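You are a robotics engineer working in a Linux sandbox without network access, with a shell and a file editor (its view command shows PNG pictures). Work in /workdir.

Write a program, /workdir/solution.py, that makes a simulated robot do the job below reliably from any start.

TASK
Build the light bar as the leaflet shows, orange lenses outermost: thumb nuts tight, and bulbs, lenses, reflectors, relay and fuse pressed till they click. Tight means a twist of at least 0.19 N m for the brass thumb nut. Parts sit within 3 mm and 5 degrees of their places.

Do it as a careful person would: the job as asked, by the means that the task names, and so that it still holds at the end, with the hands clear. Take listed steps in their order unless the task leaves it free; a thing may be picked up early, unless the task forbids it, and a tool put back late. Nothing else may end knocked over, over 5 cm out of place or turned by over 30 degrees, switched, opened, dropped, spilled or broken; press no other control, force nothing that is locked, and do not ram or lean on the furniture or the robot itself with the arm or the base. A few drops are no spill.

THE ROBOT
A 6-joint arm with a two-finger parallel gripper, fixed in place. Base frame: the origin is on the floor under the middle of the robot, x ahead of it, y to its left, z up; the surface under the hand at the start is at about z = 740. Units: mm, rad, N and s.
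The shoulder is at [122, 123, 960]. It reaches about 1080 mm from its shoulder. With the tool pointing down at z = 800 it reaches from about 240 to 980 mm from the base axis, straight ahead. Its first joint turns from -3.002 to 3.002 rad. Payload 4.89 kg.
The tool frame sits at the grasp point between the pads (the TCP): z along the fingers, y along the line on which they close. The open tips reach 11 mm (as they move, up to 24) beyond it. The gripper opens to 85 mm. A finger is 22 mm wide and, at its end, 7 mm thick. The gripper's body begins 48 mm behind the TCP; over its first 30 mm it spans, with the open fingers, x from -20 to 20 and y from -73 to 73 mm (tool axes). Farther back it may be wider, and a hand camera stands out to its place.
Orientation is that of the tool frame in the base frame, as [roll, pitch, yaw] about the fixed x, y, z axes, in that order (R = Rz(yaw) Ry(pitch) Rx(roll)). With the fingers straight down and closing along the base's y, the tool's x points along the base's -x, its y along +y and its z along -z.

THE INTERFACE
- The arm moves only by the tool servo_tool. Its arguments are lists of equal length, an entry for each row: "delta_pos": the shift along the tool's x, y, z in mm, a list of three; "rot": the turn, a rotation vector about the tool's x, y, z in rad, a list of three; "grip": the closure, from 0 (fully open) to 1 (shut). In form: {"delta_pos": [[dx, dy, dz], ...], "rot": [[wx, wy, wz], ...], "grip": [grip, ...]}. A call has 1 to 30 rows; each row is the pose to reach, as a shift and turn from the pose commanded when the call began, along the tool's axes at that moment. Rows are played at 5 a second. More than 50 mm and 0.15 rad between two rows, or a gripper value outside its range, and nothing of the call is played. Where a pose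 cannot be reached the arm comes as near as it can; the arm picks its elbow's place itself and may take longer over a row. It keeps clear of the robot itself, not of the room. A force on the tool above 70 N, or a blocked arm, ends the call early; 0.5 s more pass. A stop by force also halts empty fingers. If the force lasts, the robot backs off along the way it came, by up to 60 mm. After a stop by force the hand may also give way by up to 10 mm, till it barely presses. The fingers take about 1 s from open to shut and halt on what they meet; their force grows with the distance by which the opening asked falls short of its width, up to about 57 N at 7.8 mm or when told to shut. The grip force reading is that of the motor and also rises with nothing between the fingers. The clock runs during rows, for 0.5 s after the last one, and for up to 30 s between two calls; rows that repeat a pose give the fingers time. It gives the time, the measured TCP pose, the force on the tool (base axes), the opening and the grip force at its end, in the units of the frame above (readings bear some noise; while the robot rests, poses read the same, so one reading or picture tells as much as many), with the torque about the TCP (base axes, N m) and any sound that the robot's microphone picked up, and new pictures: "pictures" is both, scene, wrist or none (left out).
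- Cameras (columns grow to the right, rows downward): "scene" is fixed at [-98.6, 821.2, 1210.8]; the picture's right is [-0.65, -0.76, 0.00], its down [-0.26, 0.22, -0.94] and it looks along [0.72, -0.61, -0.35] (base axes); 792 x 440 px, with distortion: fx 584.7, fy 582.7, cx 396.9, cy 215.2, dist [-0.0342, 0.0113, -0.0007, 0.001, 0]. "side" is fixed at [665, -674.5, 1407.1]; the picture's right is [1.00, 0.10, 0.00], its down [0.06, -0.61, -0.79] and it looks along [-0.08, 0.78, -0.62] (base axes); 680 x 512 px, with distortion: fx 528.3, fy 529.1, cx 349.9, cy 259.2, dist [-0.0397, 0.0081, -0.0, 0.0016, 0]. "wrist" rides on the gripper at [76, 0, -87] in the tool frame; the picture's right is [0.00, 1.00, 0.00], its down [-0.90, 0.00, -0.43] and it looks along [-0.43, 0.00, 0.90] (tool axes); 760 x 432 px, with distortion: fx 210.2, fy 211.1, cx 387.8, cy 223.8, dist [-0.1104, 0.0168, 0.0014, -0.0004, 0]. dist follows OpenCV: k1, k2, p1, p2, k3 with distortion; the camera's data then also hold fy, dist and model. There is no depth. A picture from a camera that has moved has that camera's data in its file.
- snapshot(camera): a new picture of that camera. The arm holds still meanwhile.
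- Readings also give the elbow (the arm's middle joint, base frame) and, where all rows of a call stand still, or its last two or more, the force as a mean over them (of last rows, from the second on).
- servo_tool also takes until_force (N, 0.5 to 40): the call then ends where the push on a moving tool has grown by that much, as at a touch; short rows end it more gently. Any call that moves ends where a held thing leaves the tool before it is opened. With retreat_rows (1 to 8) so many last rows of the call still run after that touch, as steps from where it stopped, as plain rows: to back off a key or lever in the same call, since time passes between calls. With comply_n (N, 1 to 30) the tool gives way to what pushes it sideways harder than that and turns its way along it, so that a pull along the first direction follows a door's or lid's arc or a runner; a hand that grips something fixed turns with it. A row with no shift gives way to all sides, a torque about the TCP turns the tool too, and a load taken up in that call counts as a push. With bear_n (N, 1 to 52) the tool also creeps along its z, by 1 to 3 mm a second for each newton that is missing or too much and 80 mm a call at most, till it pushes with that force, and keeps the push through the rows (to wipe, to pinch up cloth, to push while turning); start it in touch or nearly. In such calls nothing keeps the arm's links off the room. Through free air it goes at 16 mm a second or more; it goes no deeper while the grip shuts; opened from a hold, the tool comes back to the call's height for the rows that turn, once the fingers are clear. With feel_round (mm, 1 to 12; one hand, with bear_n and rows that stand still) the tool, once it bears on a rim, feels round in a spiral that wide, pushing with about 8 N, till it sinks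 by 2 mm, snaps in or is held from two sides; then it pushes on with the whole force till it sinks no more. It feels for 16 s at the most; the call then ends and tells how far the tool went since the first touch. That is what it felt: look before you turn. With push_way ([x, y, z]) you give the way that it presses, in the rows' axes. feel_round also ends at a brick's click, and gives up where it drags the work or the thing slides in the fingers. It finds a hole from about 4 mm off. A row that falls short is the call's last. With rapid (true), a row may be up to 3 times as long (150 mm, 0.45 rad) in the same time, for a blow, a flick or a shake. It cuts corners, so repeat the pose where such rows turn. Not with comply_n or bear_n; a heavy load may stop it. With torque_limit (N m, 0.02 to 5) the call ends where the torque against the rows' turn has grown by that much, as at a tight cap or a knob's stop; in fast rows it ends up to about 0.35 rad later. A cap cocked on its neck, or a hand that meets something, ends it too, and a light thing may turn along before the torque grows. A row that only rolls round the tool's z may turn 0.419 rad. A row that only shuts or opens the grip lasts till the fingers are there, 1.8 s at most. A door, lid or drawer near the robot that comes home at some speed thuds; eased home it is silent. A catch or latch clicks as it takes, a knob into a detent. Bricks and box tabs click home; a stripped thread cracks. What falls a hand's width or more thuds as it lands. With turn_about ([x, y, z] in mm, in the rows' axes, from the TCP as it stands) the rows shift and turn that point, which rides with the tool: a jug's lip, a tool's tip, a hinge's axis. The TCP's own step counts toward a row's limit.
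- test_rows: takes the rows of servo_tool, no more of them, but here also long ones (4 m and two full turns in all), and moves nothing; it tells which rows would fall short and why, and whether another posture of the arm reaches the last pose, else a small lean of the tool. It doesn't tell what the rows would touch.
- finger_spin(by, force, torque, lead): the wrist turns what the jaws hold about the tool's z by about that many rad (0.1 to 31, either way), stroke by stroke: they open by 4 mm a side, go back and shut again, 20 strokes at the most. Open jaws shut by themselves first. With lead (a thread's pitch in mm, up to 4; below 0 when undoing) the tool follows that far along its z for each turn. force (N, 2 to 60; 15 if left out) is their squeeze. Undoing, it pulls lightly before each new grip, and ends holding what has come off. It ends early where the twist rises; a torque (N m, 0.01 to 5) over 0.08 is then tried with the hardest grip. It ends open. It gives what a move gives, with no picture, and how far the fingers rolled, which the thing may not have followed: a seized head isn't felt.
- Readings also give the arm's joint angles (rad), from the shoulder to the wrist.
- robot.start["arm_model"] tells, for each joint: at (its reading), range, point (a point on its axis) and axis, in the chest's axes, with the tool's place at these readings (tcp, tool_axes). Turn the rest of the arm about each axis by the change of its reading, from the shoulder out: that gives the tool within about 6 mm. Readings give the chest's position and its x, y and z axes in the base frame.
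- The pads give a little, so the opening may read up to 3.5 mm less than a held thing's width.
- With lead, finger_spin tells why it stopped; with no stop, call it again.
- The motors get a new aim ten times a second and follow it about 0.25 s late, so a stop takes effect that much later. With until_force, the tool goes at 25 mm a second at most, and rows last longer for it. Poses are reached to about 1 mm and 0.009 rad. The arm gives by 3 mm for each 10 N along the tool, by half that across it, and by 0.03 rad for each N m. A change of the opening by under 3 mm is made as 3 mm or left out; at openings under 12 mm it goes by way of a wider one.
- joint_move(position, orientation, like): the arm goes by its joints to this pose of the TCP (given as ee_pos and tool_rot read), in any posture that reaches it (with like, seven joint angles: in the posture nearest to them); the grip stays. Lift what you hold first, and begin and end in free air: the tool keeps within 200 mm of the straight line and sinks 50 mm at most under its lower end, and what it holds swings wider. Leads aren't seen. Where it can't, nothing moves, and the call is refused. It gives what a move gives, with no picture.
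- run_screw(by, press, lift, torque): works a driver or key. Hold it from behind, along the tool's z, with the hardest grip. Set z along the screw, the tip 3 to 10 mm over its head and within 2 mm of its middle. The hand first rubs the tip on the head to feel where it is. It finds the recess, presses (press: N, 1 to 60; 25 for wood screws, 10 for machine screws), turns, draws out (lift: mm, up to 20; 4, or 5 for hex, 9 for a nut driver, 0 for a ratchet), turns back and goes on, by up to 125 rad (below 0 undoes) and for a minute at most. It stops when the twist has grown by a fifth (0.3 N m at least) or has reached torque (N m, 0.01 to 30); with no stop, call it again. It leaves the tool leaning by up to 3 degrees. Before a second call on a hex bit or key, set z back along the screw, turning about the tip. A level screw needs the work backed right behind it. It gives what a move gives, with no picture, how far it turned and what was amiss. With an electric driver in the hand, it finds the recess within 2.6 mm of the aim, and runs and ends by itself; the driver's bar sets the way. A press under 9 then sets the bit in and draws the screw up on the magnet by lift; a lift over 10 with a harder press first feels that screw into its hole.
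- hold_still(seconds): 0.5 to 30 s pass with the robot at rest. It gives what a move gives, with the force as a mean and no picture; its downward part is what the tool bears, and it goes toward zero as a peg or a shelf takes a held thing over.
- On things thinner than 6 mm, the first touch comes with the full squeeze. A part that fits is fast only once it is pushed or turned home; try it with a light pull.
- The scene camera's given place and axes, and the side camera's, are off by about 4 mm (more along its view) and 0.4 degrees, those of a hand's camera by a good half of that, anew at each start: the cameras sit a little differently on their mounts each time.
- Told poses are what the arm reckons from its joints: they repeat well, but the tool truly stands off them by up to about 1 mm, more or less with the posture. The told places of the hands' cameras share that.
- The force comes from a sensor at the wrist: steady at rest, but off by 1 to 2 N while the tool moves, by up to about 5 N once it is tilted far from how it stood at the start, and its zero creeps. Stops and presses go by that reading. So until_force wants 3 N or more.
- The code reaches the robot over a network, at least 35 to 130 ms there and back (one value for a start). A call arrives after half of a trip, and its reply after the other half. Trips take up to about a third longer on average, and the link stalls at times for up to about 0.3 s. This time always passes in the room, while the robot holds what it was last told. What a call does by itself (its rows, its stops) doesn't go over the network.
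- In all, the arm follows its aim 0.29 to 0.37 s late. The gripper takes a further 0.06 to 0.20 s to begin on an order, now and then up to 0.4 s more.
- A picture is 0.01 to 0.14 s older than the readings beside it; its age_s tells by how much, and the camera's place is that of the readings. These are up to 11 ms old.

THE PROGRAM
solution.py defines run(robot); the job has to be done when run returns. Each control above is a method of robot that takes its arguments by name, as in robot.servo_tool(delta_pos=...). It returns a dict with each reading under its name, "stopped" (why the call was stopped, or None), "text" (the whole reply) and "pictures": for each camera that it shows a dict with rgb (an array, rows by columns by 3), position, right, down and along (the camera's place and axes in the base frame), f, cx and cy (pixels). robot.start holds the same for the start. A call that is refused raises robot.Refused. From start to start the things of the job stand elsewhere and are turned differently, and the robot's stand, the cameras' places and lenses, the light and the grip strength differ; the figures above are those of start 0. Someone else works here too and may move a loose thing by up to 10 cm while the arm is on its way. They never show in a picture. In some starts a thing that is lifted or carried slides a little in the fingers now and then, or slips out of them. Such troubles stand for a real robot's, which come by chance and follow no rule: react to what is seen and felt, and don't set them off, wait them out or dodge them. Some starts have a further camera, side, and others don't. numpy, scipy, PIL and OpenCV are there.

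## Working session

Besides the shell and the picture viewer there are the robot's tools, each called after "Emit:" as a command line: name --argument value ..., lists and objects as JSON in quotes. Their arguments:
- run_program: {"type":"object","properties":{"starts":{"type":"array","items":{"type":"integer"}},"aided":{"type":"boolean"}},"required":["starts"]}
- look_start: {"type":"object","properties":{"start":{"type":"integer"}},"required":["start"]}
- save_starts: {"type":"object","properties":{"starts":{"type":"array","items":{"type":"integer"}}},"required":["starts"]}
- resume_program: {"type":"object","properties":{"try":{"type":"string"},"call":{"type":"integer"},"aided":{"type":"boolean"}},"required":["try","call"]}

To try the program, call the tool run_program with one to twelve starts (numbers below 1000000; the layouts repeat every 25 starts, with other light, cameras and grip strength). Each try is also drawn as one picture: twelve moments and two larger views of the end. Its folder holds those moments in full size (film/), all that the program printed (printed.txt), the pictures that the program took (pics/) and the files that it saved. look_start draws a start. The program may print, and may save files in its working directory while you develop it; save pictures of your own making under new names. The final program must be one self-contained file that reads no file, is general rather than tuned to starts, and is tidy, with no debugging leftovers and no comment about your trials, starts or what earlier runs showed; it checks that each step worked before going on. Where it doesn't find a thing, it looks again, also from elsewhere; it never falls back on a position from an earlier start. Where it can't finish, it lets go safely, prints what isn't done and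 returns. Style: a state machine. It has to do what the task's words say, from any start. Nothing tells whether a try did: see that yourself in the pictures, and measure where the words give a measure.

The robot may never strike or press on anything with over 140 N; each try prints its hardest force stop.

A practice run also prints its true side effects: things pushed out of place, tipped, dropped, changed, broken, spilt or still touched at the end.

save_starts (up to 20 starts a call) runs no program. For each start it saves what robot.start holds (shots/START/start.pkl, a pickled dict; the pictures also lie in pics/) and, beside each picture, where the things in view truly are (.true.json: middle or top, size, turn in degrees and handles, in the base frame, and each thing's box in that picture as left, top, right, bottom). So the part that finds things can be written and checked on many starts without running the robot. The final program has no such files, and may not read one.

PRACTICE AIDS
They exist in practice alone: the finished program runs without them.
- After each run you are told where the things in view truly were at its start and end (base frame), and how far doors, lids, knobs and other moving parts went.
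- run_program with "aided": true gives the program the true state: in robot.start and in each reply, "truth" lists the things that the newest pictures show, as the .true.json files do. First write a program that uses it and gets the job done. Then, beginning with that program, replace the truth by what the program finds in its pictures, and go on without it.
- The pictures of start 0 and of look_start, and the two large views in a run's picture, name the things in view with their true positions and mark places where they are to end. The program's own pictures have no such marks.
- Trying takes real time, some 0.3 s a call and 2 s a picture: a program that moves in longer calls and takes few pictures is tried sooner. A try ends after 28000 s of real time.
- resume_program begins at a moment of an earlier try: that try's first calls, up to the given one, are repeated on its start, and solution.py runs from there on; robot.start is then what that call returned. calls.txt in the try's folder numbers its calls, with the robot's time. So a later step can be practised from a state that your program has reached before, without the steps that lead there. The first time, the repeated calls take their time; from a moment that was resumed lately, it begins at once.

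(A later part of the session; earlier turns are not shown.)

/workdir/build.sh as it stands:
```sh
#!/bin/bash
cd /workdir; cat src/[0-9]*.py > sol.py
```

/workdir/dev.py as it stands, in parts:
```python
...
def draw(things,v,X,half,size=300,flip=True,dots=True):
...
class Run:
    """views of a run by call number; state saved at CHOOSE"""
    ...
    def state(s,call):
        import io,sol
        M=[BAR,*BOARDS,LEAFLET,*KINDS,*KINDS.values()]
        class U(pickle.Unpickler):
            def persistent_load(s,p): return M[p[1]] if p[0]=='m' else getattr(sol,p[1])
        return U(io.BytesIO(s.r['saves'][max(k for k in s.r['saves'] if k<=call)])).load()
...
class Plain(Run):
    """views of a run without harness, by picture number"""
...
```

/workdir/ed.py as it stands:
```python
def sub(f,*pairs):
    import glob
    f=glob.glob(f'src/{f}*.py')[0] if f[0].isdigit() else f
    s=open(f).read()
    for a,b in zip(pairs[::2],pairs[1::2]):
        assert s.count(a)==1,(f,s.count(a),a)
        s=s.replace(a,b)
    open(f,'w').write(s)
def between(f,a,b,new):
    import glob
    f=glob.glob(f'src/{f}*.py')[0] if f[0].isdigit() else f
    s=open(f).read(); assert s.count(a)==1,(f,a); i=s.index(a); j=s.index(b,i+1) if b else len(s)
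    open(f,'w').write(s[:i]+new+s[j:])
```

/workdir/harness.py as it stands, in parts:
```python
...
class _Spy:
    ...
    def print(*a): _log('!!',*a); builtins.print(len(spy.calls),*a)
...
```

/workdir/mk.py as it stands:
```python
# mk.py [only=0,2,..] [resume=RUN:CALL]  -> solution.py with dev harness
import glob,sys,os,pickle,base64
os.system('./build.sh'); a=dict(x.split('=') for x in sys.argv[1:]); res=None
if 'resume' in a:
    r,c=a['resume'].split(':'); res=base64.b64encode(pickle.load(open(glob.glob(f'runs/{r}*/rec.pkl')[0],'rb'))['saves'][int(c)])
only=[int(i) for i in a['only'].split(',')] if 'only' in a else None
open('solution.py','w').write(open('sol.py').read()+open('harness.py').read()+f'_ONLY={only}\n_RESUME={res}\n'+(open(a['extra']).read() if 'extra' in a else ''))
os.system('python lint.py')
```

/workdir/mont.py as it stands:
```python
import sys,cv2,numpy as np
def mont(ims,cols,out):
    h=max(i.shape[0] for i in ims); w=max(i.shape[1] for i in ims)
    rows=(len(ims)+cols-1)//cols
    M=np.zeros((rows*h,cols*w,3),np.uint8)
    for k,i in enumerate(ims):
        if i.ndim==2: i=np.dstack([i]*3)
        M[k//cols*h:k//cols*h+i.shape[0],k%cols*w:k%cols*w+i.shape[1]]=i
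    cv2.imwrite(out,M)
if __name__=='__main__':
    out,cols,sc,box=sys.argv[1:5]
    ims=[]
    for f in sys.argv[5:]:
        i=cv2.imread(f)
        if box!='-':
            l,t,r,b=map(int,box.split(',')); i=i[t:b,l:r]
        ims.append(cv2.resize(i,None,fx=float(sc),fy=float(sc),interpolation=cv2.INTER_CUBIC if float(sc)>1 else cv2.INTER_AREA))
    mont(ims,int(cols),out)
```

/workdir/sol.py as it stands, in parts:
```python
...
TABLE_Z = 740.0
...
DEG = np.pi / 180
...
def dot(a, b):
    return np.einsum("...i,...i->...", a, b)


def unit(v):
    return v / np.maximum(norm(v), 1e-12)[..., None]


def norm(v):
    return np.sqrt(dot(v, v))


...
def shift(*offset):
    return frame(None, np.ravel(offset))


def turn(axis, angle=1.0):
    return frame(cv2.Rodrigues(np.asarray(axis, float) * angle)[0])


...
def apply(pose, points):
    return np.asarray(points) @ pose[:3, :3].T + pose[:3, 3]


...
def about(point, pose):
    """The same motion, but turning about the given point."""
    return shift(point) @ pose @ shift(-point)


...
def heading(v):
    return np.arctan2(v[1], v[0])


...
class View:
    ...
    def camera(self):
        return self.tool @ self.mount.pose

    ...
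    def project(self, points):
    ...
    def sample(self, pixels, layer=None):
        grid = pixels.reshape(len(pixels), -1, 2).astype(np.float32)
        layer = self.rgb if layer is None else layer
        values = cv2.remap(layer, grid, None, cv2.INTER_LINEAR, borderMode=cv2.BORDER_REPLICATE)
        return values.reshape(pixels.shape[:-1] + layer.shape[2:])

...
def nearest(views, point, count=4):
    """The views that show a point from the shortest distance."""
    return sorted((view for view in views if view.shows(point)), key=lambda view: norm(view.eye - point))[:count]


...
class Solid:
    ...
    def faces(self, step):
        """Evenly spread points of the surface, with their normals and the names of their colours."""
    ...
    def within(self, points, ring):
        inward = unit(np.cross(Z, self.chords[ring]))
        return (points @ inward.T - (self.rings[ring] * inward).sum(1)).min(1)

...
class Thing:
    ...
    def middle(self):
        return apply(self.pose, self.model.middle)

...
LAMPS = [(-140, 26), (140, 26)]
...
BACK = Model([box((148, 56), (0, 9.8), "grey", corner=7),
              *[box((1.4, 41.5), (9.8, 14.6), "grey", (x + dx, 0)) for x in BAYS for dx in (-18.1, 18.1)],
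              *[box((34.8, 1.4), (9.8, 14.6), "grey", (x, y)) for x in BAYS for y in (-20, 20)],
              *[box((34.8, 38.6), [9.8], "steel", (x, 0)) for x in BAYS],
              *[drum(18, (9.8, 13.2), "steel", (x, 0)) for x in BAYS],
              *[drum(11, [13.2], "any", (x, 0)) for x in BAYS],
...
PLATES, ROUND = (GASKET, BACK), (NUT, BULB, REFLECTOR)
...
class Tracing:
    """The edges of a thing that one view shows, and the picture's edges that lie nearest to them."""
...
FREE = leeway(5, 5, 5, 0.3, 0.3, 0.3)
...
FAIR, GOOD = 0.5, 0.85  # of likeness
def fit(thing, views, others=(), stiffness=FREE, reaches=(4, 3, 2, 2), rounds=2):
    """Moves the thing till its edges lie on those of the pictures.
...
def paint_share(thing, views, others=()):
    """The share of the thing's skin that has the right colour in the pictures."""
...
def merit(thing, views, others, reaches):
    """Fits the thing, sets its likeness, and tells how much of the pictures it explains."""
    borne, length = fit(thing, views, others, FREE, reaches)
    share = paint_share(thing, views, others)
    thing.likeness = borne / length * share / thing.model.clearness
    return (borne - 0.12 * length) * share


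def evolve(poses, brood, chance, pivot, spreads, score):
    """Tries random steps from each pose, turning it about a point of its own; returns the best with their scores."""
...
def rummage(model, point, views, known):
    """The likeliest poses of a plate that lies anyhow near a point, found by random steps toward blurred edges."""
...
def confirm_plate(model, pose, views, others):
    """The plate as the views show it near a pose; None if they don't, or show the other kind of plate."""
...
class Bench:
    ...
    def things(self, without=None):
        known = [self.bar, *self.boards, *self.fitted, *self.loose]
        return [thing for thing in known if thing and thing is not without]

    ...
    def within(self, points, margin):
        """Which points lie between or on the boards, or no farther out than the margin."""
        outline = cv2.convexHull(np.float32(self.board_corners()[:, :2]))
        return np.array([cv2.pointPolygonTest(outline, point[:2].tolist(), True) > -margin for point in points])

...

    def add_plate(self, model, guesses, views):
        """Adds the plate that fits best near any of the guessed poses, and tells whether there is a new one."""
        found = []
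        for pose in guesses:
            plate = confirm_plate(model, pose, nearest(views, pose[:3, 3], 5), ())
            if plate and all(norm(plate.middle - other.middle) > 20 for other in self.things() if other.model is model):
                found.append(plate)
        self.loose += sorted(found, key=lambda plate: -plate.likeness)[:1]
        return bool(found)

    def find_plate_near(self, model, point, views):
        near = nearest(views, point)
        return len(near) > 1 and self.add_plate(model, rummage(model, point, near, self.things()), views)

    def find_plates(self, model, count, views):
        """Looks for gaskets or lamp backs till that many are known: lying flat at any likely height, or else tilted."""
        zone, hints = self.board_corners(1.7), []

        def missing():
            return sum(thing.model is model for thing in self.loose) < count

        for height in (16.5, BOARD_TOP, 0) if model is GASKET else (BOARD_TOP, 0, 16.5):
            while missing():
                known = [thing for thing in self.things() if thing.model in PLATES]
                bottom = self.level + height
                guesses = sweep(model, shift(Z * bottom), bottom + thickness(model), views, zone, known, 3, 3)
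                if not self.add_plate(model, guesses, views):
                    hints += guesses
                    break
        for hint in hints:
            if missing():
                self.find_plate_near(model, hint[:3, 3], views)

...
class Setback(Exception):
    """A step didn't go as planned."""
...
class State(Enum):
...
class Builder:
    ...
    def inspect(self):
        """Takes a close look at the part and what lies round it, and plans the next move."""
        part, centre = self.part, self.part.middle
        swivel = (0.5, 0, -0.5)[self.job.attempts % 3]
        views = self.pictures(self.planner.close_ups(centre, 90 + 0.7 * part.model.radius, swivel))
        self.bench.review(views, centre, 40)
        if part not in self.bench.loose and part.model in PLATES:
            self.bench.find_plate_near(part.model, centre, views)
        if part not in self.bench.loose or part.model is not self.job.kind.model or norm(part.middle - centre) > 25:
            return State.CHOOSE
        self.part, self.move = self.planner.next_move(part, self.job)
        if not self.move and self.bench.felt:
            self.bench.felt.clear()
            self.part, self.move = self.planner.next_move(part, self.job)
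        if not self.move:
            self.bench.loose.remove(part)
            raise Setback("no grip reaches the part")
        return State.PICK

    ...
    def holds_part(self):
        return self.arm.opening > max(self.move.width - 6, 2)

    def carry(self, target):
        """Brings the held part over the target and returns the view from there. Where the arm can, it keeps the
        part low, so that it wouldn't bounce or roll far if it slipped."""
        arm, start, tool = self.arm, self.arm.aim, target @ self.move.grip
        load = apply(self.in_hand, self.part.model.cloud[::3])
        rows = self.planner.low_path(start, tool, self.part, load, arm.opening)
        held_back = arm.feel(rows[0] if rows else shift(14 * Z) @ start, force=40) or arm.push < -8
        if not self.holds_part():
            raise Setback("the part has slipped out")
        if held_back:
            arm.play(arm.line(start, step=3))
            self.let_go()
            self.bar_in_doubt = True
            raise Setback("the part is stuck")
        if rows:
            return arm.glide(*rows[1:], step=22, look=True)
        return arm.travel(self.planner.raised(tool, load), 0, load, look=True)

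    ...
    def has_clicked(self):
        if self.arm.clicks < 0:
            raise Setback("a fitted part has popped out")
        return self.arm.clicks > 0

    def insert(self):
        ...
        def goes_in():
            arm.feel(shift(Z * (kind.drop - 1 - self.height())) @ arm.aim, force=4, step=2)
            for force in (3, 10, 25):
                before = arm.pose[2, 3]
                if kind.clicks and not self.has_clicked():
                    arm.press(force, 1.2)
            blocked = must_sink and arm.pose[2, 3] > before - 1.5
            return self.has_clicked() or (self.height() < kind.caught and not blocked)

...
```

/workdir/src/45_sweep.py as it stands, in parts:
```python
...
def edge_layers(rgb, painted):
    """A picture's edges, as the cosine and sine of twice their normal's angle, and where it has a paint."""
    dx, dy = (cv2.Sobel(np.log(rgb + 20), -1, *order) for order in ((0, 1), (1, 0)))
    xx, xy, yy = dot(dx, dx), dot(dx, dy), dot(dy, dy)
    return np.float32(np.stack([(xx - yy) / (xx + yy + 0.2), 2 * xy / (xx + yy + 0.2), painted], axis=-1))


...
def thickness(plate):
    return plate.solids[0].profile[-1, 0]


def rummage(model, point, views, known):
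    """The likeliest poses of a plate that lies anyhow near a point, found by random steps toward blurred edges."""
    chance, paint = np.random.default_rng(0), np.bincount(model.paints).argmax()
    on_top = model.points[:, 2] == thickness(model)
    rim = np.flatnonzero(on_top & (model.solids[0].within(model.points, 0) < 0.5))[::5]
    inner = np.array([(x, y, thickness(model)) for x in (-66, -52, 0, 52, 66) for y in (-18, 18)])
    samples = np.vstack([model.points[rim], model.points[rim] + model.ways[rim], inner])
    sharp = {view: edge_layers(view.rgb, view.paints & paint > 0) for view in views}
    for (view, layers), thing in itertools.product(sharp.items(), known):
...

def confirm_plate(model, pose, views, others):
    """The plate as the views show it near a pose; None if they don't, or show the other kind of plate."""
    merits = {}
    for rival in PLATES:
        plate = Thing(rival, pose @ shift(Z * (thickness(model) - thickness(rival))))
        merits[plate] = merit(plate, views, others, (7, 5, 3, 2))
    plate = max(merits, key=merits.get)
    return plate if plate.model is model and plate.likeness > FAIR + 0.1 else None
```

```bash
cd /workdir && grep -A12 'part \[' runs/048_start189/log.txt | grep -E 'part \[|held' | cut -c1-160; cat src/40_fit.py; grep -n -B1 -A12 '^GASKET\|^BACK' src/35_models.py
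```

```text
   part [874.8  565.31 757.85] z[ 0.   -0.01  1.  ] 1.53 move 4.1 final=True skew 0 lean -30,-30 w56.0 open72 tip[-19.13   0.     0.5 ]
   held 1.19 d[ 0.17 -0.24  0.06] r[0.12 0.51 0.17] at[807.77 363.48 797.65]
   held 1.16 d[-0.06 -0.03  0.01] r[0.07 0.02 0.03] at[808.11 363.83 786.34]
   part [ 875.09 -134.63  758.22] z[ 0. -0.  1.] 1.60 move 2.0 final=True skew 0 lean 7,7 w56.0 open72 tip[ 0.73  0.   -3.56]
   held 1.55 d[-0.21 -0.07  0.04] r[ 0.01 -0.19 -0.06] at[819.96  84.85 796.23]
   held 1.58 d[ 0.02 -0.    0.03] r[ 0.02 -0.04  0.  ] at[819.45  83.77 786.61]
   part [790.07 565.13 755.49] z[ 0. -0.  1.] 1.32 move 2.2 final=True skew 0 lean -7,-7 w56.0 open72 tip[0.38 0.   2.  ]
   held 1.35 d[-0.31 -0.11  0.14] r[-0.08  0.16 -0.07] at[806.73 363.75 801.39]
   held 1.37 d[-0.04 -0.    0.04] r[-0.03 -0.02 -0.01] at[807.73 363.29 792.05]
   part [ 790.15 -134.78  755.42] z[ 0. -0.  1.] 1.31 move 1.9 final=True skew 0 lean 0,0 w56.0 open72 tip[0.  0.  0.8]
   held 1.24 d[ 0.23 -0.08 -0.39] r[0.03 0.03 0.04] at[820.82  85.01 801.47]
   held 1.25 d[ 0.14  0.01 -0.16] r[0.02 0.07 0.01] at[819.81  84.05 791.93]
# ---------------------------------------------------------------- fitting models to pictures

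def visible(points, view, things):
    shown = view.shows(points)
    for thing in things:
        if shown.any():
            shown[shown] = ~thing.hides(points[shown], view.eye)
    return shown


class Tracing:
    """The edges of a thing that one view shows, and the picture's edges that lie nearest to them."""

    def __init__(self, thing, view, others):
        index = thing.model.outline(apply(inverse(thing.pose), view.eye))
        self.index = index[visible(apply(thing.pose, thing.model.points[index]), view, [thing, *others])]
        self.model, self.view = thing.model, view

    def match(self, pose, reach):
        """Searches `reach` pixels to both sides of each edge sample. Sets, for each of them: its place, the
        picture's shift for a shift in space, the offset found, its weight, and how well the edge is borne out."""
        self.points = apply(pose, self.model.points[self.index])
        pixel, *moved = self.view.project(self.points + np.vstack([np.zeros(3), np.eye(3) / 4])[:, None])
        jacobian = np.stack(moved - pixel, axis=-1) * 4
        along = np.einsum("nik,nk->ni", jacobian, self.model.ways[self.index] @ pose[:3, :3].T)
        self.length = norm(along) * self.model.lengths[self.index]
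        along = unit(along)
        across = along[:, ::-1] * [1, -1]
        self.slope = np.einsum("ni,nik->nk", across, jacobian)
        steps = np.arange(-reach - 1, reach + 1.1, 0.5)
        strip = self.view.sample(pixel[:, None, None] + across[:, None, None] * steps[:, None]
                                 + along[:, None, None] * np.array([-0.75, 0.75])[:, None, None])
        profile = strip[:, 0] + strip[:, 1]
        rise = norm(profile[:, 2:] - profile[:, :-2]) ** 2 / 4
        skew = norm(strip[:, 1, 1:-1] - strip[:, 0, 1:-1]) ** 2 / 2.25
        contrast = np.maximum(rise - 2 * skew, 0) / (rise + (2.5 + 0.01 * norm(profile[:, 1:-1])) ** 2)
        linear = norm(profile[:, 2:] ** 2 - profile[:, :-2] ** 2) ** 2
        left, peak, right = linear[:, :-2], linear[:, 1:-1], linear[:, 2:]
        offset = steps[2:-2] + 0.25 * (right - left) / np.maximum(2 * peak - left - right, 1e-6)
        strength = contrast[:, 1:-1] * ((peak >= left) & (peak > right))
        best = np.arange(len(pixel)), (strength * np.exp(-(offset / reach) ** 2)).argmax(1)
        self.offset = np.clip(offset[best], -reach, reach)
        self.support = strength[best] * np.exp(-(self.offset / 1.0) ** 2)
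        self.weight = strength[best] * self.length / (1 + (3 * self.offset / reach) ** 2)
        gap = pixel[cKDTree(pixel).query(pixel, min(7, len(pixel)))[1]] - pixel[:, None]
        beside, ahead = np.abs(dot(gap, across[:, None])), np.abs(dot(gap, along[:, None]))
        self.weight[((beside > 0.4 + 0.5 * ahead) & (beside < 3)).any(1)] *= 0.25
        return self

    def rows(self, pivot):
        return np.hstack([self.slope, np.cross(self.points - pivot, self.slope)])


def trace(thing, views, others):
    tracings = [Tracing(thing, view, others) for view in views]
    return [tracing for tracing in tracings if len(tracing.index) > 5]


def solve_step(rows, offsets, weights, stiffness, drift):
    """A least-squares step that also pulls back the drift from the first guess, as stiffly as given."""
    weighted = rows.T * weights
    return np.linalg.solve(weighted @ rows + stiffness, weighted @ offsets - stiffness @ drift)


def leeway(*sigmas, axes=np.eye(3)):
    """The stiffness that lets a fit shift and turn about this much along and about the given axes."""
    both = np.kron(np.eye(2), axes)
    return both @ np.diag(np.array(sigmas, float) ** -2) @ both.T


FREE = leeway(5, 5, 5, 0.3, 0.3, 0.3)
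SLIDING = leeway(5, 5, 0.01, 1e-5, 1e-5, 0.3)
FAIR, GOOD = 0.5, 0.85  # of likeness


def fit(thing, views, others=(), stiffness=FREE, reaches=(4, 3, 2, 2), rounds=2):
    """Moves the thing till its edges lie on those of the pictures.
    Returns the length in pixels of the edges that do, and that of all its edges in view."""
    drift, tracings = np.zeros(6), []
    for reach in reaches:
        tracings = trace(thing, views, others)
        for _ in range(rounds if tracings else 0):
            pivot = thing.middle
            rows = np.vstack([tracing.match(thing.pose, reach).rows(pivot) for tracing in tracings])
            step = solve_step(rows, np.concatenate([t.offset for t in tracings]),
                              np.concatenate([t.weight for t in tracings]), stiffness, drift)
            thing.pose = shift(step[:3]) @ about(pivot, turn(step[3:])) @ thing.pose
            drift += step
    return sum(t.support @ t.length for t in tracings), sum(t.length.sum() for t in tracings) + 10


def skin_seen(thing, view, others=()):
    """The places of the thing's skin that the view shows, and their paints."""
    points, normals = apply(thing.pose, thing.model.skin), thing.model.normals @ thing.pose[:3, :3].T
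    shown = (dot(normals, unit(view.eye - points)) > 0.35) & (thing.model.paints != BITS["any"])
    shown[shown] = visible(points[shown] + 0.3 * normals[shown], view, [thing, *others])
    return points[shown], thing.model.paints[shown]


def paint_share(thing, views, others=()):
    """The share of the thing's skin that has the right colour in the pictures."""
    right, total = 0, 3
    for view in views:
        points, paints = skin_seen(thing, view, others)
        right += np.count_nonzero(view.lookup(points, view.paints) & (paints | BITS["any"]))
        total += len(points)
    return right / total


def likeness(thing, views, others=(), stiffness=FREE, reaches=(4, 3, 2, 2)):
    """Fits the thing and tells, from 0 to about 1, how well its edges and colours agree with the pictures."""
    borne, length = fit(thing, views, others, stiffness, reaches)
    return borne / length * paint_share(thing, views, others) / thing.model.clearness


def merit(thing, views, others, reaches):
    """Fits the thing, sets its likeness, and tells how much of the pictures it explains."""
    borne, length = fit(thing, views, others, FREE, reaches)
    share = paint_share(thing, views, others)
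    thing.likeness = borne / length * share / thing.model.clearness
    return (borne - 0.12 * length) * share


def evolve(poses, brood, chance, pivot, spreads, score):
    """Tries random steps from each pose, turning it about a point of its own; returns the best with their scores."""
    tries = np.repeat(poses, brood, axis=0)
    steps = chance.normal(0, 1, (len(tries), 6)) * spreads
    steps[::brood] = 0
    pivots = tries[:, :3, :3] @ pivot + tries[:, :3, 3] + steps[:, :3]
    tries[:, :3, :3] = Rotation.from_rotvec(steps[:, 3:]).as_matrix() @ tries[:, :3, :3]
    tries[:, :3, 3] = pivots - tries[:, :3, :3] @ pivot
    scores = score(tries).reshape(-1, brood)
    return tries[np.arange(len(poses)) * brood + scores.argmax(1)], scores.max(1)


def calibrate(mount, thing, views):
    """Finds how the camera sits on the hand from views of one thing with the hand turned and leaning."""
    stiffness = np.diag(np.array([10, 10, 3, 1e-4, 1e-4, 0.1, 3, 3, 3, 0.01, 0.01, 0.01]) ** -2.0)
    drift = np.zeros(12)
    for reach in (10, 8, 6, 4, 3, 2, 2, 2):
        tracings = [tracing.match(thing.pose, reach) for tracing in trace(thing, views, ())]
        rows = np.vstack([np.hstack([t.rows(thing.pose[:3, 3]),
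                                     -t.rows(t.view.eye) @ np.kron(np.eye(2), t.view.tool[:3, :3])])
                          for t in tracings])
        step = solve_step(rows, np.concatenate([t.offset for t in tracings]),
                          np.concatenate([t.weight for t in tracings]), stiffness, drift)
        thing.pose, mount.pose = nudged(thing.pose, step[:6]), nudged(mount.pose, step[6:])
        drift += step


def balance(mount, thing, views):
    """Takes the camera's white from a thing that is mostly white."""
    colours = np.vstack([view.lookup(skin_seen(thing, view)[0], view.rgb) for view in views])
    colours = colours[(colours.max(1) < 248) & (colours.min(1) > 100)]
    if len(colours) > 300:
        mount.white = np.median(colours / colours.mean(1, keepdims=True), axis=0)
    for view in views:
        vars(view).pop("paints", None)


28-LEAFLET_STANCE = turn(X, 60 * DEG)
29:GASKET = Model([box((148, 56), (0, 4), "black", corner=7),
30-                *[drum(7.4, [4], "any", (x, 0)) for x in HOLES],
31-                *[drum(12.5, [4], "any", (x, 0)) for x in BAYS]], 2.5)
32:BACK = Model([box((148, 56), (0, 9.8), "grey", corner=7),
33-              *[box((1.4, 41.5), (9.8, 14.6), "grey", (x + dx, 0)) for x in BAYS for dx in (-18.1, 18.1)],
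34-              *[box((34.8, 1.4), (9.8, 14.6), "grey", (x, y)) for x in BAYS for y in (-20, 20)],
35-              *[box((34.8, 38.6), [9.8], "steel", (x, 0)) for x in BAYS],
36-              *[drum(18, (9.8, 13.2), "steel", (x, 0)) for x in BAYS],
37-              *[drum(11, [13.2], "any", (x, 0)) for x in BAYS],
38-              *[drum(7, [9.8], "any", (x, 0)) for x in HOLES]], 2.5)
39-NUT = Model([drum(16, (0, 4), "brass"),
40-             Solid([(4, 8), (6, 11.8), (17.6, 11.8), (18, 3.3)], ["brass"] * 4 + ["any"]),
41-             drum(8.2, [0], "any", facing=-1)], 1.5)
42-BULB = Model([Solid([(0, 4), (1, 4.8), (10, 4.8)], "steel", soft=(0,)),
43-              Solid([(10, 6.3), (13, 6.9), (17, 6.9), (23.2, 6.9), (26.6, 6.9), (27.6, 6.3)],
44-                    ["steel", "steel", "white", "yellow", "white", "white", "white"], soft=(1, 4)),
```

```bash
cd /workdir && ./build.sh && cat > t40.py <<'EOF'
from dev import *
def cases():
    r=Run('048_start177'); b=r.state(59)[0]; b.loose=[t for t in b.loose if not(t.model is BACK and t.middle[1]>300)]
    seat=b.bar.pose@shift(*LAMPS[0],14)
    out=[('177a',b,[r[k] for k in (78,79,80)],shift(0,0,15)@seat),('177b',b,[r[k] for k in (81,82,83)],shift(0,0,15)@seat)]
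    q=Run('048_start189'); ks=sorted(q.r['saves']); p=Plain('047_start189'); p.mount=q.mount
    for k in ks:
        b=q.state(k)[0]
        if len(b.fitted)==2: break
    b.loose=[t for t in b.loose if not(t.model is BACK and t.middle[1]>300)]
    seat=b.bar.pose@shift(*LAMPS[0],14)
    out+=[('189a',b,[p[k] for k in (102,103,104)],shift(0,0,15)@seat),('189b',b,[p[k] for k in (105,107,108)],shift(0,0,15)@seat),('189c',b,[p[k] for k in (98,99,100)],shift(0,0,15)@seat)]
    return out
if __name__=='__main__':
    ims=[]
    for n,b,V,last in cases():
        t=time.time(); g=rummage(BACK,apply(last,BACK.middle),V,b.things()); 
        for pose in g:
            th=Thing(BACK,pose); m0=th.middle; m=merit(th,V,(),(7,5,3,2)); print(n,m0,pose[:3,2],round(heading(pose[:3,0])/DEG),'->',th.middle,round(th.likeness,2),round(m))
        print(round(time.time()-t,1)); ims+=[draw([Thing(BACK,g[0])],v,apply(last,BACK.middle),110,250) for v in V]
    mont(ims,6,'v/o.png')
EOF
OMP_NUM_THREADS=1 python t40.py
```

```text
177a [775.25 342.54 775.18] [0.8  0.22 0.55] 104 -> [779.32 334.28 772.66] 0.75 808
177a [775.81 357.96 763.89] [0.76 0.21 0.61] 107 -> [773.99 354.17 767.83] 0.4 253
177a [760.28 361.68 770.11] [0.6  0.2  0.78] 97 -> [764.08 361.33 767.95] 0.36 257
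1.3
177b [682.22 412.23 759.98] [0.01 0.15 0.99] 96 -> [682.52 414.18 760.14] 0.55 948
177b [681.43 412.96 758.04] [0.01 0.15 0.99] 96 -> [682.24 414.17 759.13] 0.51 842
177b [682.26 411.82 760.03] [0.01 0.15 0.99] 96 -> [682.52 413.64 760.09] 0.52 870
1.3
189a [907.83 392.3  788.74] [ 0.74 -0.05  0.67] 120 -> [911.51 396.72 786.97] 0.69 520
189a [901.47 312.54 775.77] [ 0.51 -0.02  0.86] 85 -> [904.71 311.37 773.15] 0.48 490
189a [903.56 351.1  777.07] [ 0.51 -0.13  0.85] 101 -> [904.94 349.05 776.  ] 0.39 310
1.3
189b [806.52 350.38 768.55] [0.06 0.39 0.92] 98 -> [807.38 348.72 770.6 ] 0.38 397
189b [806.56 350.71 768.66] [0.06 0.4  0.92] 99 -> [807.66 348.89 771.28] 0.4 449
189b [802.91 336.27 763.29] [0.1  0.18 0.98] 91 -> [802.62 336.54 762.95] 0.46 652
1.3
189c [910.36 287.15 768.98] [ 0.6  -0.05  0.8 ] 86 -> [918.73 290.19 764.79] 0.5 328
189c [906.84 290.45 778.14] [ 0.68 -0.02  0.74] 83 -> [916.23 294.88 769.87] 0.47 279
189c [906.93 310.4  772.48] [0.54 0.04 0.84] 72 -> [916.39 312.17 764.63] 0.42 218
1.3
```

View /workdir/v/o.png

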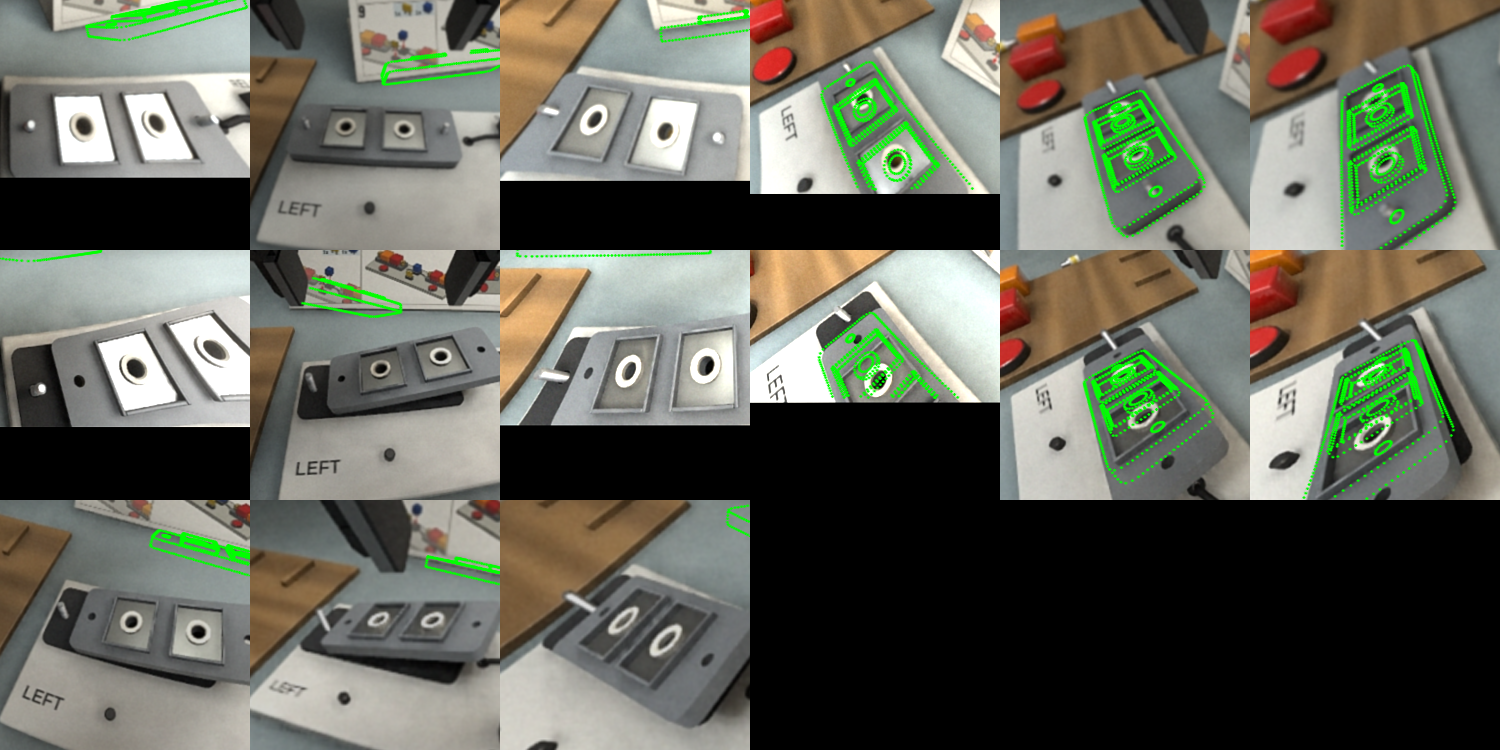

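```bash
cd /workdir && cat ed.py && cp -r src v/src_046 && cat > e1.py <<'EOF'
from ed import *
s=open('src/45_sweep.py').read()
a=s.index('def rummage'); b=s.index('def confirm_plate')
s=s[:a]+'''def rummage(model, guess, views, known):
    """The likeliest poses of a plate that lies anyhow near a guessed pose, by random steps toward blurred edges."""
    chance, paint = np.random.default_rng(0), np.bincount(model.paints).argmax()
    on_top = np.flatnonzero((model.points[:, 2] >= thickness(model)) & (np.abs(model.ways[:, 2]) < 0.01))
    on_rim = model.solids[0].within(model.points[on_top], 0) < 0.5
    lines = np.concatenate([chance.choice(on_top[on_rim], 30, False), chance.choice(on_top[~on_rim], 30, False)])
    inner = np.array([(x, y, thickness(model)) for x in (-66, -52, 0, 52, 66) for y in (-18, 18)])
    samples = np.vstack([model.points[lines], model.points[lines] + model.ways[lines], inner])
    sharp = {view: edge_layers(view.rgb, view.paints & paint > 0) for view in views}
    for (view, layers), thing in itertools.product(sharp.items(), known):
        for pixel in view.project(apply(thing.pose, thing.model.points[Tracing(thing, view, ()).index])):
            cv2.circle(layers, np.int32(pixel + 0.5), 2, (0, 0, 0), -1)

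    def scores(poses, blurred):
        points, total = samples @ poses[:, :3, :3].transpose(0, 2, 1) + poses[:, None, :3, 3], 0
        for view, layers in blurred.items():
            pixels, ahead, painted = np.split(view.project(points), [len(lines), 2 * len(lines)], axis=1)
            edges, angles = view.sample(pixels, layers), 2 * heading((ahead - pixels).T).T
            total += (edges[..., 0] * np.cos(angles) - edges[..., 1] * np.sin(angles)).clip(0, 1).mean(1)
            total += 0.3 * view.sample(painted, layers)[..., 2].mean(1)
        return total * (points[..., 2].min(1) > TABLE_Z) * (poses[:, 2, 2] > np.cos(40 * DEG))

    for spread in (0.2, 0.4, 0.4, 1, 1, 1):
        poses = np.array([shift(*guess[:2, 3] + chance.uniform(-70, 70, 2) * spread, TABLE_Z + chance.uniform(0, 40))
                          @ turn(chance.normal(0, 0.15, 3))
                          @ turn(Z, heading(guess[:3, 0]) + chance.uniform(-1.6, 1.6) * spread) for _ in range(3000)])
        merits = None
        for blur, kept in ((12, 200), (9, 120), (7, 80), (5, 50), (4, 30), (3, 20), (2, 12), (1.5, 8))[2 * (spread < 1):]:
            blurred = {view: cv2.GaussianBlur(layers, (0, 0), blur) * np.float32([0.6 * blur, 0.6 * blur, 1])
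                       for view, layers in sharp.items()}
            merits = scores(poses, blurred) if merits is None else merits
            spreads = 0.5 * blur * np.array([1, 1, 0.7, 0.016, 0.016, 0.02])
            poses, merits = evolve(poses[np.argsort(-merits)[:kept]], 2400 // kept, chance, model.middle, spreads,
                                   lambda tries: scores(tries, blurred))
        yield poses[merits.argmax()]


'''+s[b:]
open('src/45_sweep.py','w').write(s)
EOF
python e1.py && ./build.sh && cat > t41.py <<'EOF'
from t40 import *
ims=[]
for n,b,V,last in cases():
    t=time.time(); res=[]
    for pose in rummage(BACK,last,V,b.things()):
        th=Thing(BACK,pose); m=merit(th,V,(),(7,5,3,2)); res.append((m,th))
    m,th=max(res,key=lambda r:r[0]); print(n,[(round(m),round(float(t.likeness),2)) for m,t in res],th.middle,th.pose[:3,2],round(time.time()-t,1))
    ims+=[draw([th],v,apply(last,BACK.middle),110,250) for v in V]
mont(ims,6,'v/o.png')
EOF
OMP_NUM_THREADS=1 python t41.py
```

```text
def sub(f,*pairs):
    import glob
    f=glob.glob(f'src/{f}*.py')[0] if f[0].isdigit() else f
    s=open(f).read()
    for a,b in zip(pairs[::2],pairs[1::2]):
        assert s.count(a)==1,(f,s.count(a),a)
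        s=s.replace(a,b)
    open(f,'w').write(s)
def between(f,a,b,new):
    import glob
    f=glob.glob(f'src/{f}*.py')[0] if f[0].isdigit() else f
    s=open(f).read(); assert s.count(a)==1,(f,a); i=s.index(a); j=s.index(b,i+1) if b else len(s)
    open(f,'w').write(s[:i]+new+s[j:])
177a [(3348, 1.06), (3344, 1.06), (3345, 1.06), (3347, 1.06), (3347, 1.06), (3347, 1.06)] [684.29 417.34 764.85] [ 0. -0.  1.] 5.1
177b [(2643, 1.08), (2638, 1.07), (2641, 1.08), (2647, 1.08), (2642, 1.08), (2639, 1.08)] [683.8  417.21 764.81] [0.01 0.   1.  ] 4.9
189a [(4490, 1.31), (4485, 1.31), (4485, 1.31), (4490, 1.31), (4489, 1.31), (4485, 1.31)] [810.03 331.93 781.12] [-0.01  0.2   0.98] 5.0
189b [(1676, 0.8), (3217, 1.31), (3217, 1.31), (3215, 1.31), (3214, 1.31), (3215, 1.31)] [810.01 332.01 781.05] [-0.01  0.21  0.98] 4.8
189c [(1400, 0.81), (2874, 1.37), (2875, 1.37), (306, 0.48), (2874, 1.37), (350, 0.46)] [809.95 332.21 781.04] [-0.01  0.21  0.98] 5.0
```

View /workdir/v/o.png

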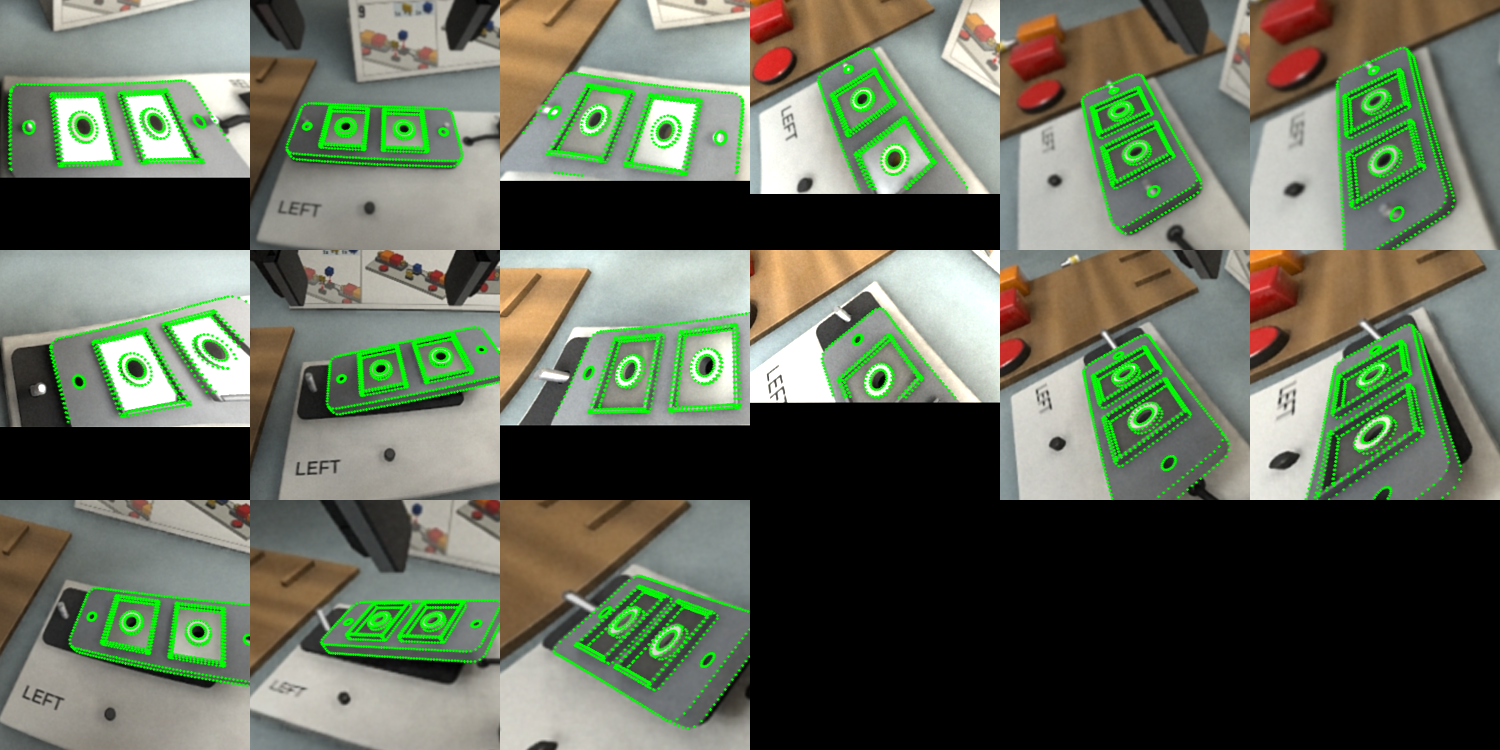

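```bash
cd /workdir && cat > e2.py <<'EOF'
from ed import *
between('45','    for spread in (0.2, 0.4','def confirm_plate','''    for spread in (0.2, 0.4, 0.4, 1, 1, 1):
        poses = np.array([shift(*guess[:2, 3] + chance.uniform(-70, 70, 2) * spread, TABLE_Z + chance.uniform(0, 40))
                          @ turn(chance.normal(0, 0.15, 3))
                          @ turn(Z, heading(guess[:3, 0]) + chance.uniform(-1.6, 1.6) * spread) for _ in range(3000)])
        stages, merits = ((12, 200), (9, 120), (7, 80), (5, 50), (4, 30), (3, 20), (2, 12), (1.5, 8)), None
        for blur, kept in stages if spread == 1 else stages[2:]:
            blurred = {view: cv2.GaussianBlur(layers, (0, 0), blur) * np.float32([0.6 * blur, 0.6 * blur, 1])
                       for view, layers in sharp.items()}
            merits = scores(poses, blurred) if merits is None else merits
            steps = 0.5 * blur * np.array([1, 1, 0.7, 0.016, 0.016, 0.02])
            poses, merits = evolve(poses[np.argsort(-merits)[:kept]], 2400 // kept, chance, model.middle, steps,
                                   lambda tries: scores(tries, blurred))
        yield poses[merits.argmax()]


''')
between('60','    def add_plate','    def find_plates','''    def add_plate(self, plate, guesses, views):
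        """Adds the plate where it fits best near any of the guessed poses, and tells whether it was found."""
        known = [thing for thing in self.things() if thing.model is plate.model]
        found = [seen for seen in (confirm_plate(plate.model, pose, nearest(views, pose[:3, 3], 5), ())
                                   for pose in guesses)
                 if seen and all(norm(seen.middle - other.middle) > 20 for other in known)]
        if found:
            best = max(found, key=lambda seen: seen.likeness)
            plate.pose, plate.likeness = best.pose, best.likeness
            self.loose.append(plate)
        return bool(found)

    def seek_plate(self, plate, views):
        """Looks for a plate all round the place where it is thought to be, and tells whether it was found."""
        near = nearest(views, plate.middle)
        if plate in self.loose:
            self.loose.remove(plate)
        guesses = rummage(plate.model, plate.pose, near, self.things()) if len(near) > 1 else ()
        return self.add_plate(plate, [plate.pose, *guesses], views)

''')
sub('60','if not self.add_plate(model, guesses, views):','if not self.add_plate(Thing(model, None), guesses, views):',
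 'self.find_plate_near(model, hint[:3, 3], views)','self.seek_plate(Thing(model, hint), views)')
sub('80','''        if part not in self.bench.loose and part.model in PLATES:
            self.bench.find_plate_near(part.model, centre, views)
''','''        if part.model in PLATES and (part not in self.bench.loose or part.likeness < GOOD):
            if not self.bench.seek_plate(part, views):
                return State.SURVEY
''',
'''        if not self.holds_part():
            raise Setback("the part has slipped out")
        if held_back:''','''        self.check_hold()
        if held_back:''',
'''        if not self.holds_part():
            raise Setback("the part has slipped out")
        held = find''','''        self.check_hold()
        held = find''',
'''    def carry(self, target):''','''    def check_hold(self):
        if not self.holds_part():
            raise Setback("the part has slipped out")

    def carry(self, target):''',
'''force=4, step=2)
            for force''','''force=4, step=2)
            if not self.has_clicked():
                self.check_hold()
            for force''')
EOF
python e2.py && grep -n -A42 '^class Thing' src/30_solids.py && cat > t42.py <<'EOF'
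from t40 import *
import copy
rng=np.random.default_rng(0)
# plates on the boards and on their seats, sought from displaced guesses
for name in ('048_start177','048_start189'):
    r=Run(name); L=open(r.dir+'/log.txt').read().split('\n'); ks=[int(l.split('@')[1].split()[0]) for l in L if l.startswith('INSPECT')][:4]
    for k in ks:
        b=r.state(k)[0]; V=[r[j] for j in range(k+1,k+6) if j in r.files][:3]; c=np.mean([v.eye for v in V],0)
        true=min([t for t in b.loose if t.model in PLATES],key=lambda t:norm((t.middle-c-[40,0,0])[:2])); P=true.pose.copy(); out=[]
        for d in (15,40,65):
            a=rng.uniform(0,6.3); true.pose=shift(d*np.cos(a),d*np.sin(a),rng.uniform(0,15))@about(P[:3,3],turn(Z,rng.uniform(-1,1)*d/50))@P
            ok=b.seek_plate(true,V); out.append((ok,round(float(norm(true.pose[:3,3]-P[:3,3])),1),round(float(true.likeness),2)))
        print(name,k,NAMES[true.model],out)
for n,b,V,last in cases():
    t=Thing(BACK,last); print(n,b.seek_plate(t,V),t.middle,round(t.likeness,2))
EOF
./build.sh; OMP_NUM_THREADS=1 python t42.py
```

```text
132:class Thing:
133-    model: Model
134-    pose: np.ndarray
135-    likeness: float = 0.0
136-
137-    @property
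138-    def middle(self):
139-        return apply(self.pose, self.model.middle)
140-
141-    @property
142-    def cloud(self):
143-        return apply(self.pose, self.model.cloud)
144-
145-    def hides(self, points, eye):
146-        back = inverse(self.pose)
147-        return self.model.hides(apply(back, points), apply(back, eye))
148-
149-    def spans(self, points, margin=0):
150-        """Which points lie over or under the thing's own ground plan."""
151-        offset = np.abs(apply(inverse(self.pose), points) - self.model.middle)
152-        return np.all((offset < np.ptp(self.model.corners, axis=0) / 2 + margin)[..., :2], axis=-1)
153-
154-
048_start177 31 gasket [(True, 0.5, 1.27), (True, 0.5, 1.27), (False, 65.9, 1.27)]
048_start177 45 gasket [(True, 0.7, 1.46), (True, 0.7, 1.47), (True, 0.7, 1.46)]
048_start177 59 back [(True, 0.5, 0.99), (True, 0.5, 0.99), (False, 65.3, 0.99)]
048_start177 77 back [(True, 14.7, 1.06), (True, 14.7, 1.06), (False, 65.5, 1.06)]
048_start189 31 gasket [(True, 0.7, 1.53), (True, 0.7, 1.54), (False, 65.2, 1.54)]
048_start189 44 gasket [(True, 0.7, 1.6), (True, 0.7, 1.6), (True, 0.7, 1.6)]
048_start189 57 back [(True, 0.7, 1.32), (True, 0.7, 1.32), (True, 0.7, 1.32)]
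048_start189 70 back [(True, 0.4, 1.31), (True, 0.4, 1.31), (True, 0.4, 1.31)]
177a True [684.29 417.34 764.85] 1.06
177b False [683.85 417.5  775.71] 0.0
189a True [810.03 331.93 781.12] 1.31
189b True [745.33 386.79 787.1 ] 0.89
189c False [807.33 363.9  775.8 ] 0.0
```

```bash
cd /workdir && for k in "lamp back" gasket; do grep -h -A5 "^INSPECT.*$k" runs/0[34]*/log.txt | grep '   part \[' | sed 's/.*\] \([0-9.]*\) move.*/\1/' | sort -n | awk '{a[NR]=$1} END{print NR, a[1],a[2],a[3],a[5],a[int(NR*.1)],a[int(NR/2)],a[NR]}'; done; cat > t43.py <<'EOF'
from t40 import *
ims=[]
for n,b,V,last in cases():
    b.loose=[t for t in b.loose if not(t.model is BACK and t.middle[1]>300)]
    t=Thing(BACK,last); ok=b.seek_plate(t,V); print(n,ok,t.middle,round(t.likeness,2))
    for M in PLATES:
      for dx in (0,-60):
        u=Thing(M,shift(dx,0,0)@last)
        if b.seek_plate(u,V):
            b.loose.remove(u); w=Thing(M,u.pose); bo,le=fit(w,V,(),FREE,(2,)); print('   phantom',NAMES[M],u.middle,u.pose[:3,2],round(u.likeness,2),round(bo),round(le),round(paint_share(w,V),2),M.clearness); ims+=[draw([u],v,u.middle,110,250) for v in V]
mont(ims[:18],6,'v/o.png')
EOF
OMP_NUM_THREADS=1 python t43.py
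```

```text
89 0.86 0.94 0.97 1.03 1.06 1.19 1.42
77 0.97 1.05 1.19 1.28 1.29 1.49 1.72
177a True [684.29 417.34 764.85] 1.06
177b True [683.8  417.21 764.81] 1.08
   phantom back [549.63 477.26 762.47] [0.   0.53 0.85] 1.11 850 2101 0.91 0.5
189a True [810.03 331.93 781.12] 1.31
189b True [809.64 332.63 780.4 ] 1.32
189c True [809.95 332.21 781.04] 1.37
```

View /workdir/v/o.png

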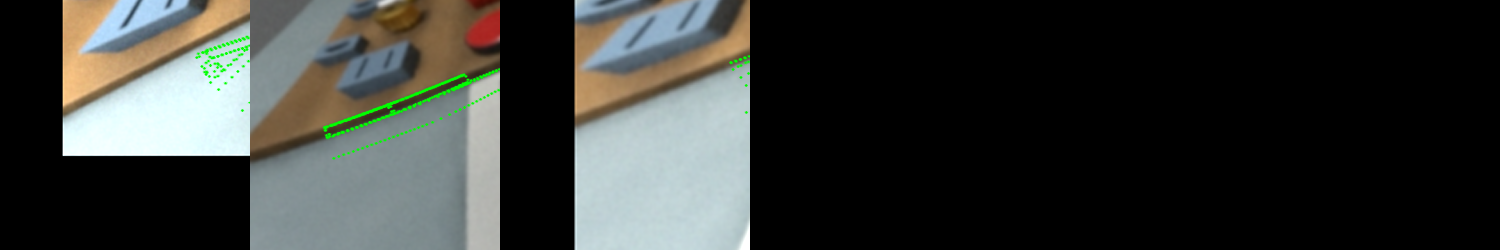

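```bash
cd /workdir && cat > e3.py <<'EOF'
from ed import *
sub('45','''            total += (edges[..., 0] * np.cos(angles) - edges[..., 1] * np.sin(angles)).clip(0, 1).mean(1)
            total += 0.3 * view.sample(painted, layers)[..., 2].mean(1)
''','''            agreement = (edges[..., 0] * np.cos(angles) - edges[..., 1] * np.sin(angles)).clip(0, 1).mean(1)
            total += faces(poses, view) * (agreement + 0.3 * view.sample(painted, layers)[..., 2].mean(1))
''','def rummage(','''def faces(poses, view):
    """Which poses of a plate turn its top to the camera. Seen edge on, any straight line would pass for one."""
    return dot(poses[..., :3, 2], unit(view.eye - poses[..., :3, 3])) > 0.35


def rummage(''')
between('60','    def add_plate','    def seek_plate','''    def add_plate(self, plate, guesses, views):
        """Adds the plate where it fits best near any of the guessed poses, and tells whether it was found."""
        merits = {}
        for pose in guesses:
            near = nearest(views, pose[:3, 3], 5)
            seen = confirm_plate(plate.model, pose, near, ())
            if seen and sum(faces(seen.pose, view) for view in near) > 1 and all(
                    norm(seen.middle - other.middle) > 20 for other in self.things() if other.model is plate.model):
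                merits[seen] = merit(seen, near, (), (2,))
        if merits:
            best = max(merits, key=merits.get)
            plate.pose, plate.likeness = best.pose, best.likeness
            self.loose.append(plate)
        return bool(merits)

''')
EOF
python e3.py; ./build.sh; python lint.py; grep -n -A6 '^def nearest' sol.py; sed -i 's/^mont(ims\[:18\].*/ims and mont(ims[:18],6,"v\/o.png")/' t43.py; (OMP_NUM_THREADS=1 python t43.py > v/a.txt 2>&1 &  OMP_NUM_THREADS=1 python t42.py | head -8 > v/b.txt; wait); cat v/a.txt v/b.txt
```

```text
unknown attrs set()
unused [] [] long lines 0
273:def nearest(views, point, count=4):
274-    """The views that show a point from the shortest distance."""
275-    return sorted((view for view in views if view.shows(point)), key=lambda view: norm(view.eye - point))[:count]
276-
277-
278-# ---------------------------------------------------------------- solid models
279-
177a True [684.29 417.34 764.85] 1.06
177b True [683.8  417.21 764.83] 1.08
189a True [810.03 331.93 781.12] 1.31
189b True [809.65 332.64 780.4 ] 1.32
189c True [809.95 332.21 781.05] 1.37
048_start177 31 gasket [(True, 0.5, 1.27), (True, 0.5, 1.27), (False, 65.9, 1.27)]
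048_start177 45 gasket [(True, 0.7, 1.47), (True, 0.7, 1.47), (True, 0.7, 1.47)]
048_start177 59 back [(True, 0.5, 0.99), (True, 0.5, 0.99), (False, 65.3, 0.99)]
048_start177 77 back [(True, 14.7, 1.06), (True, 14.7, 1.06), (True, 14.7, 1.06)]
048_start189 31 gasket [(True, 0.7, 1.53), (True, 0.7, 1.53), (False, 65.2, 1.53)]
048_start189 44 gasket [(True, 0.7, 1.6), (True, 0.7, 1.6), (True, 0.7, 1.6)]
048_start189 57 back [(True, 0.7, 1.32), (True, 0.7, 1.32), (True, 0.7, 1.32)]
048_start189 70 back [(True, 0.4, 1.31), (True, 0.4, 1.31), (True, 0.4, 1.31)]
```

```bash
cd /workdir && python mk.py only=0,1,2,3 resume=048_start177:59
```

```text
unknown attrs set()
unused [] [] long lines 0
```

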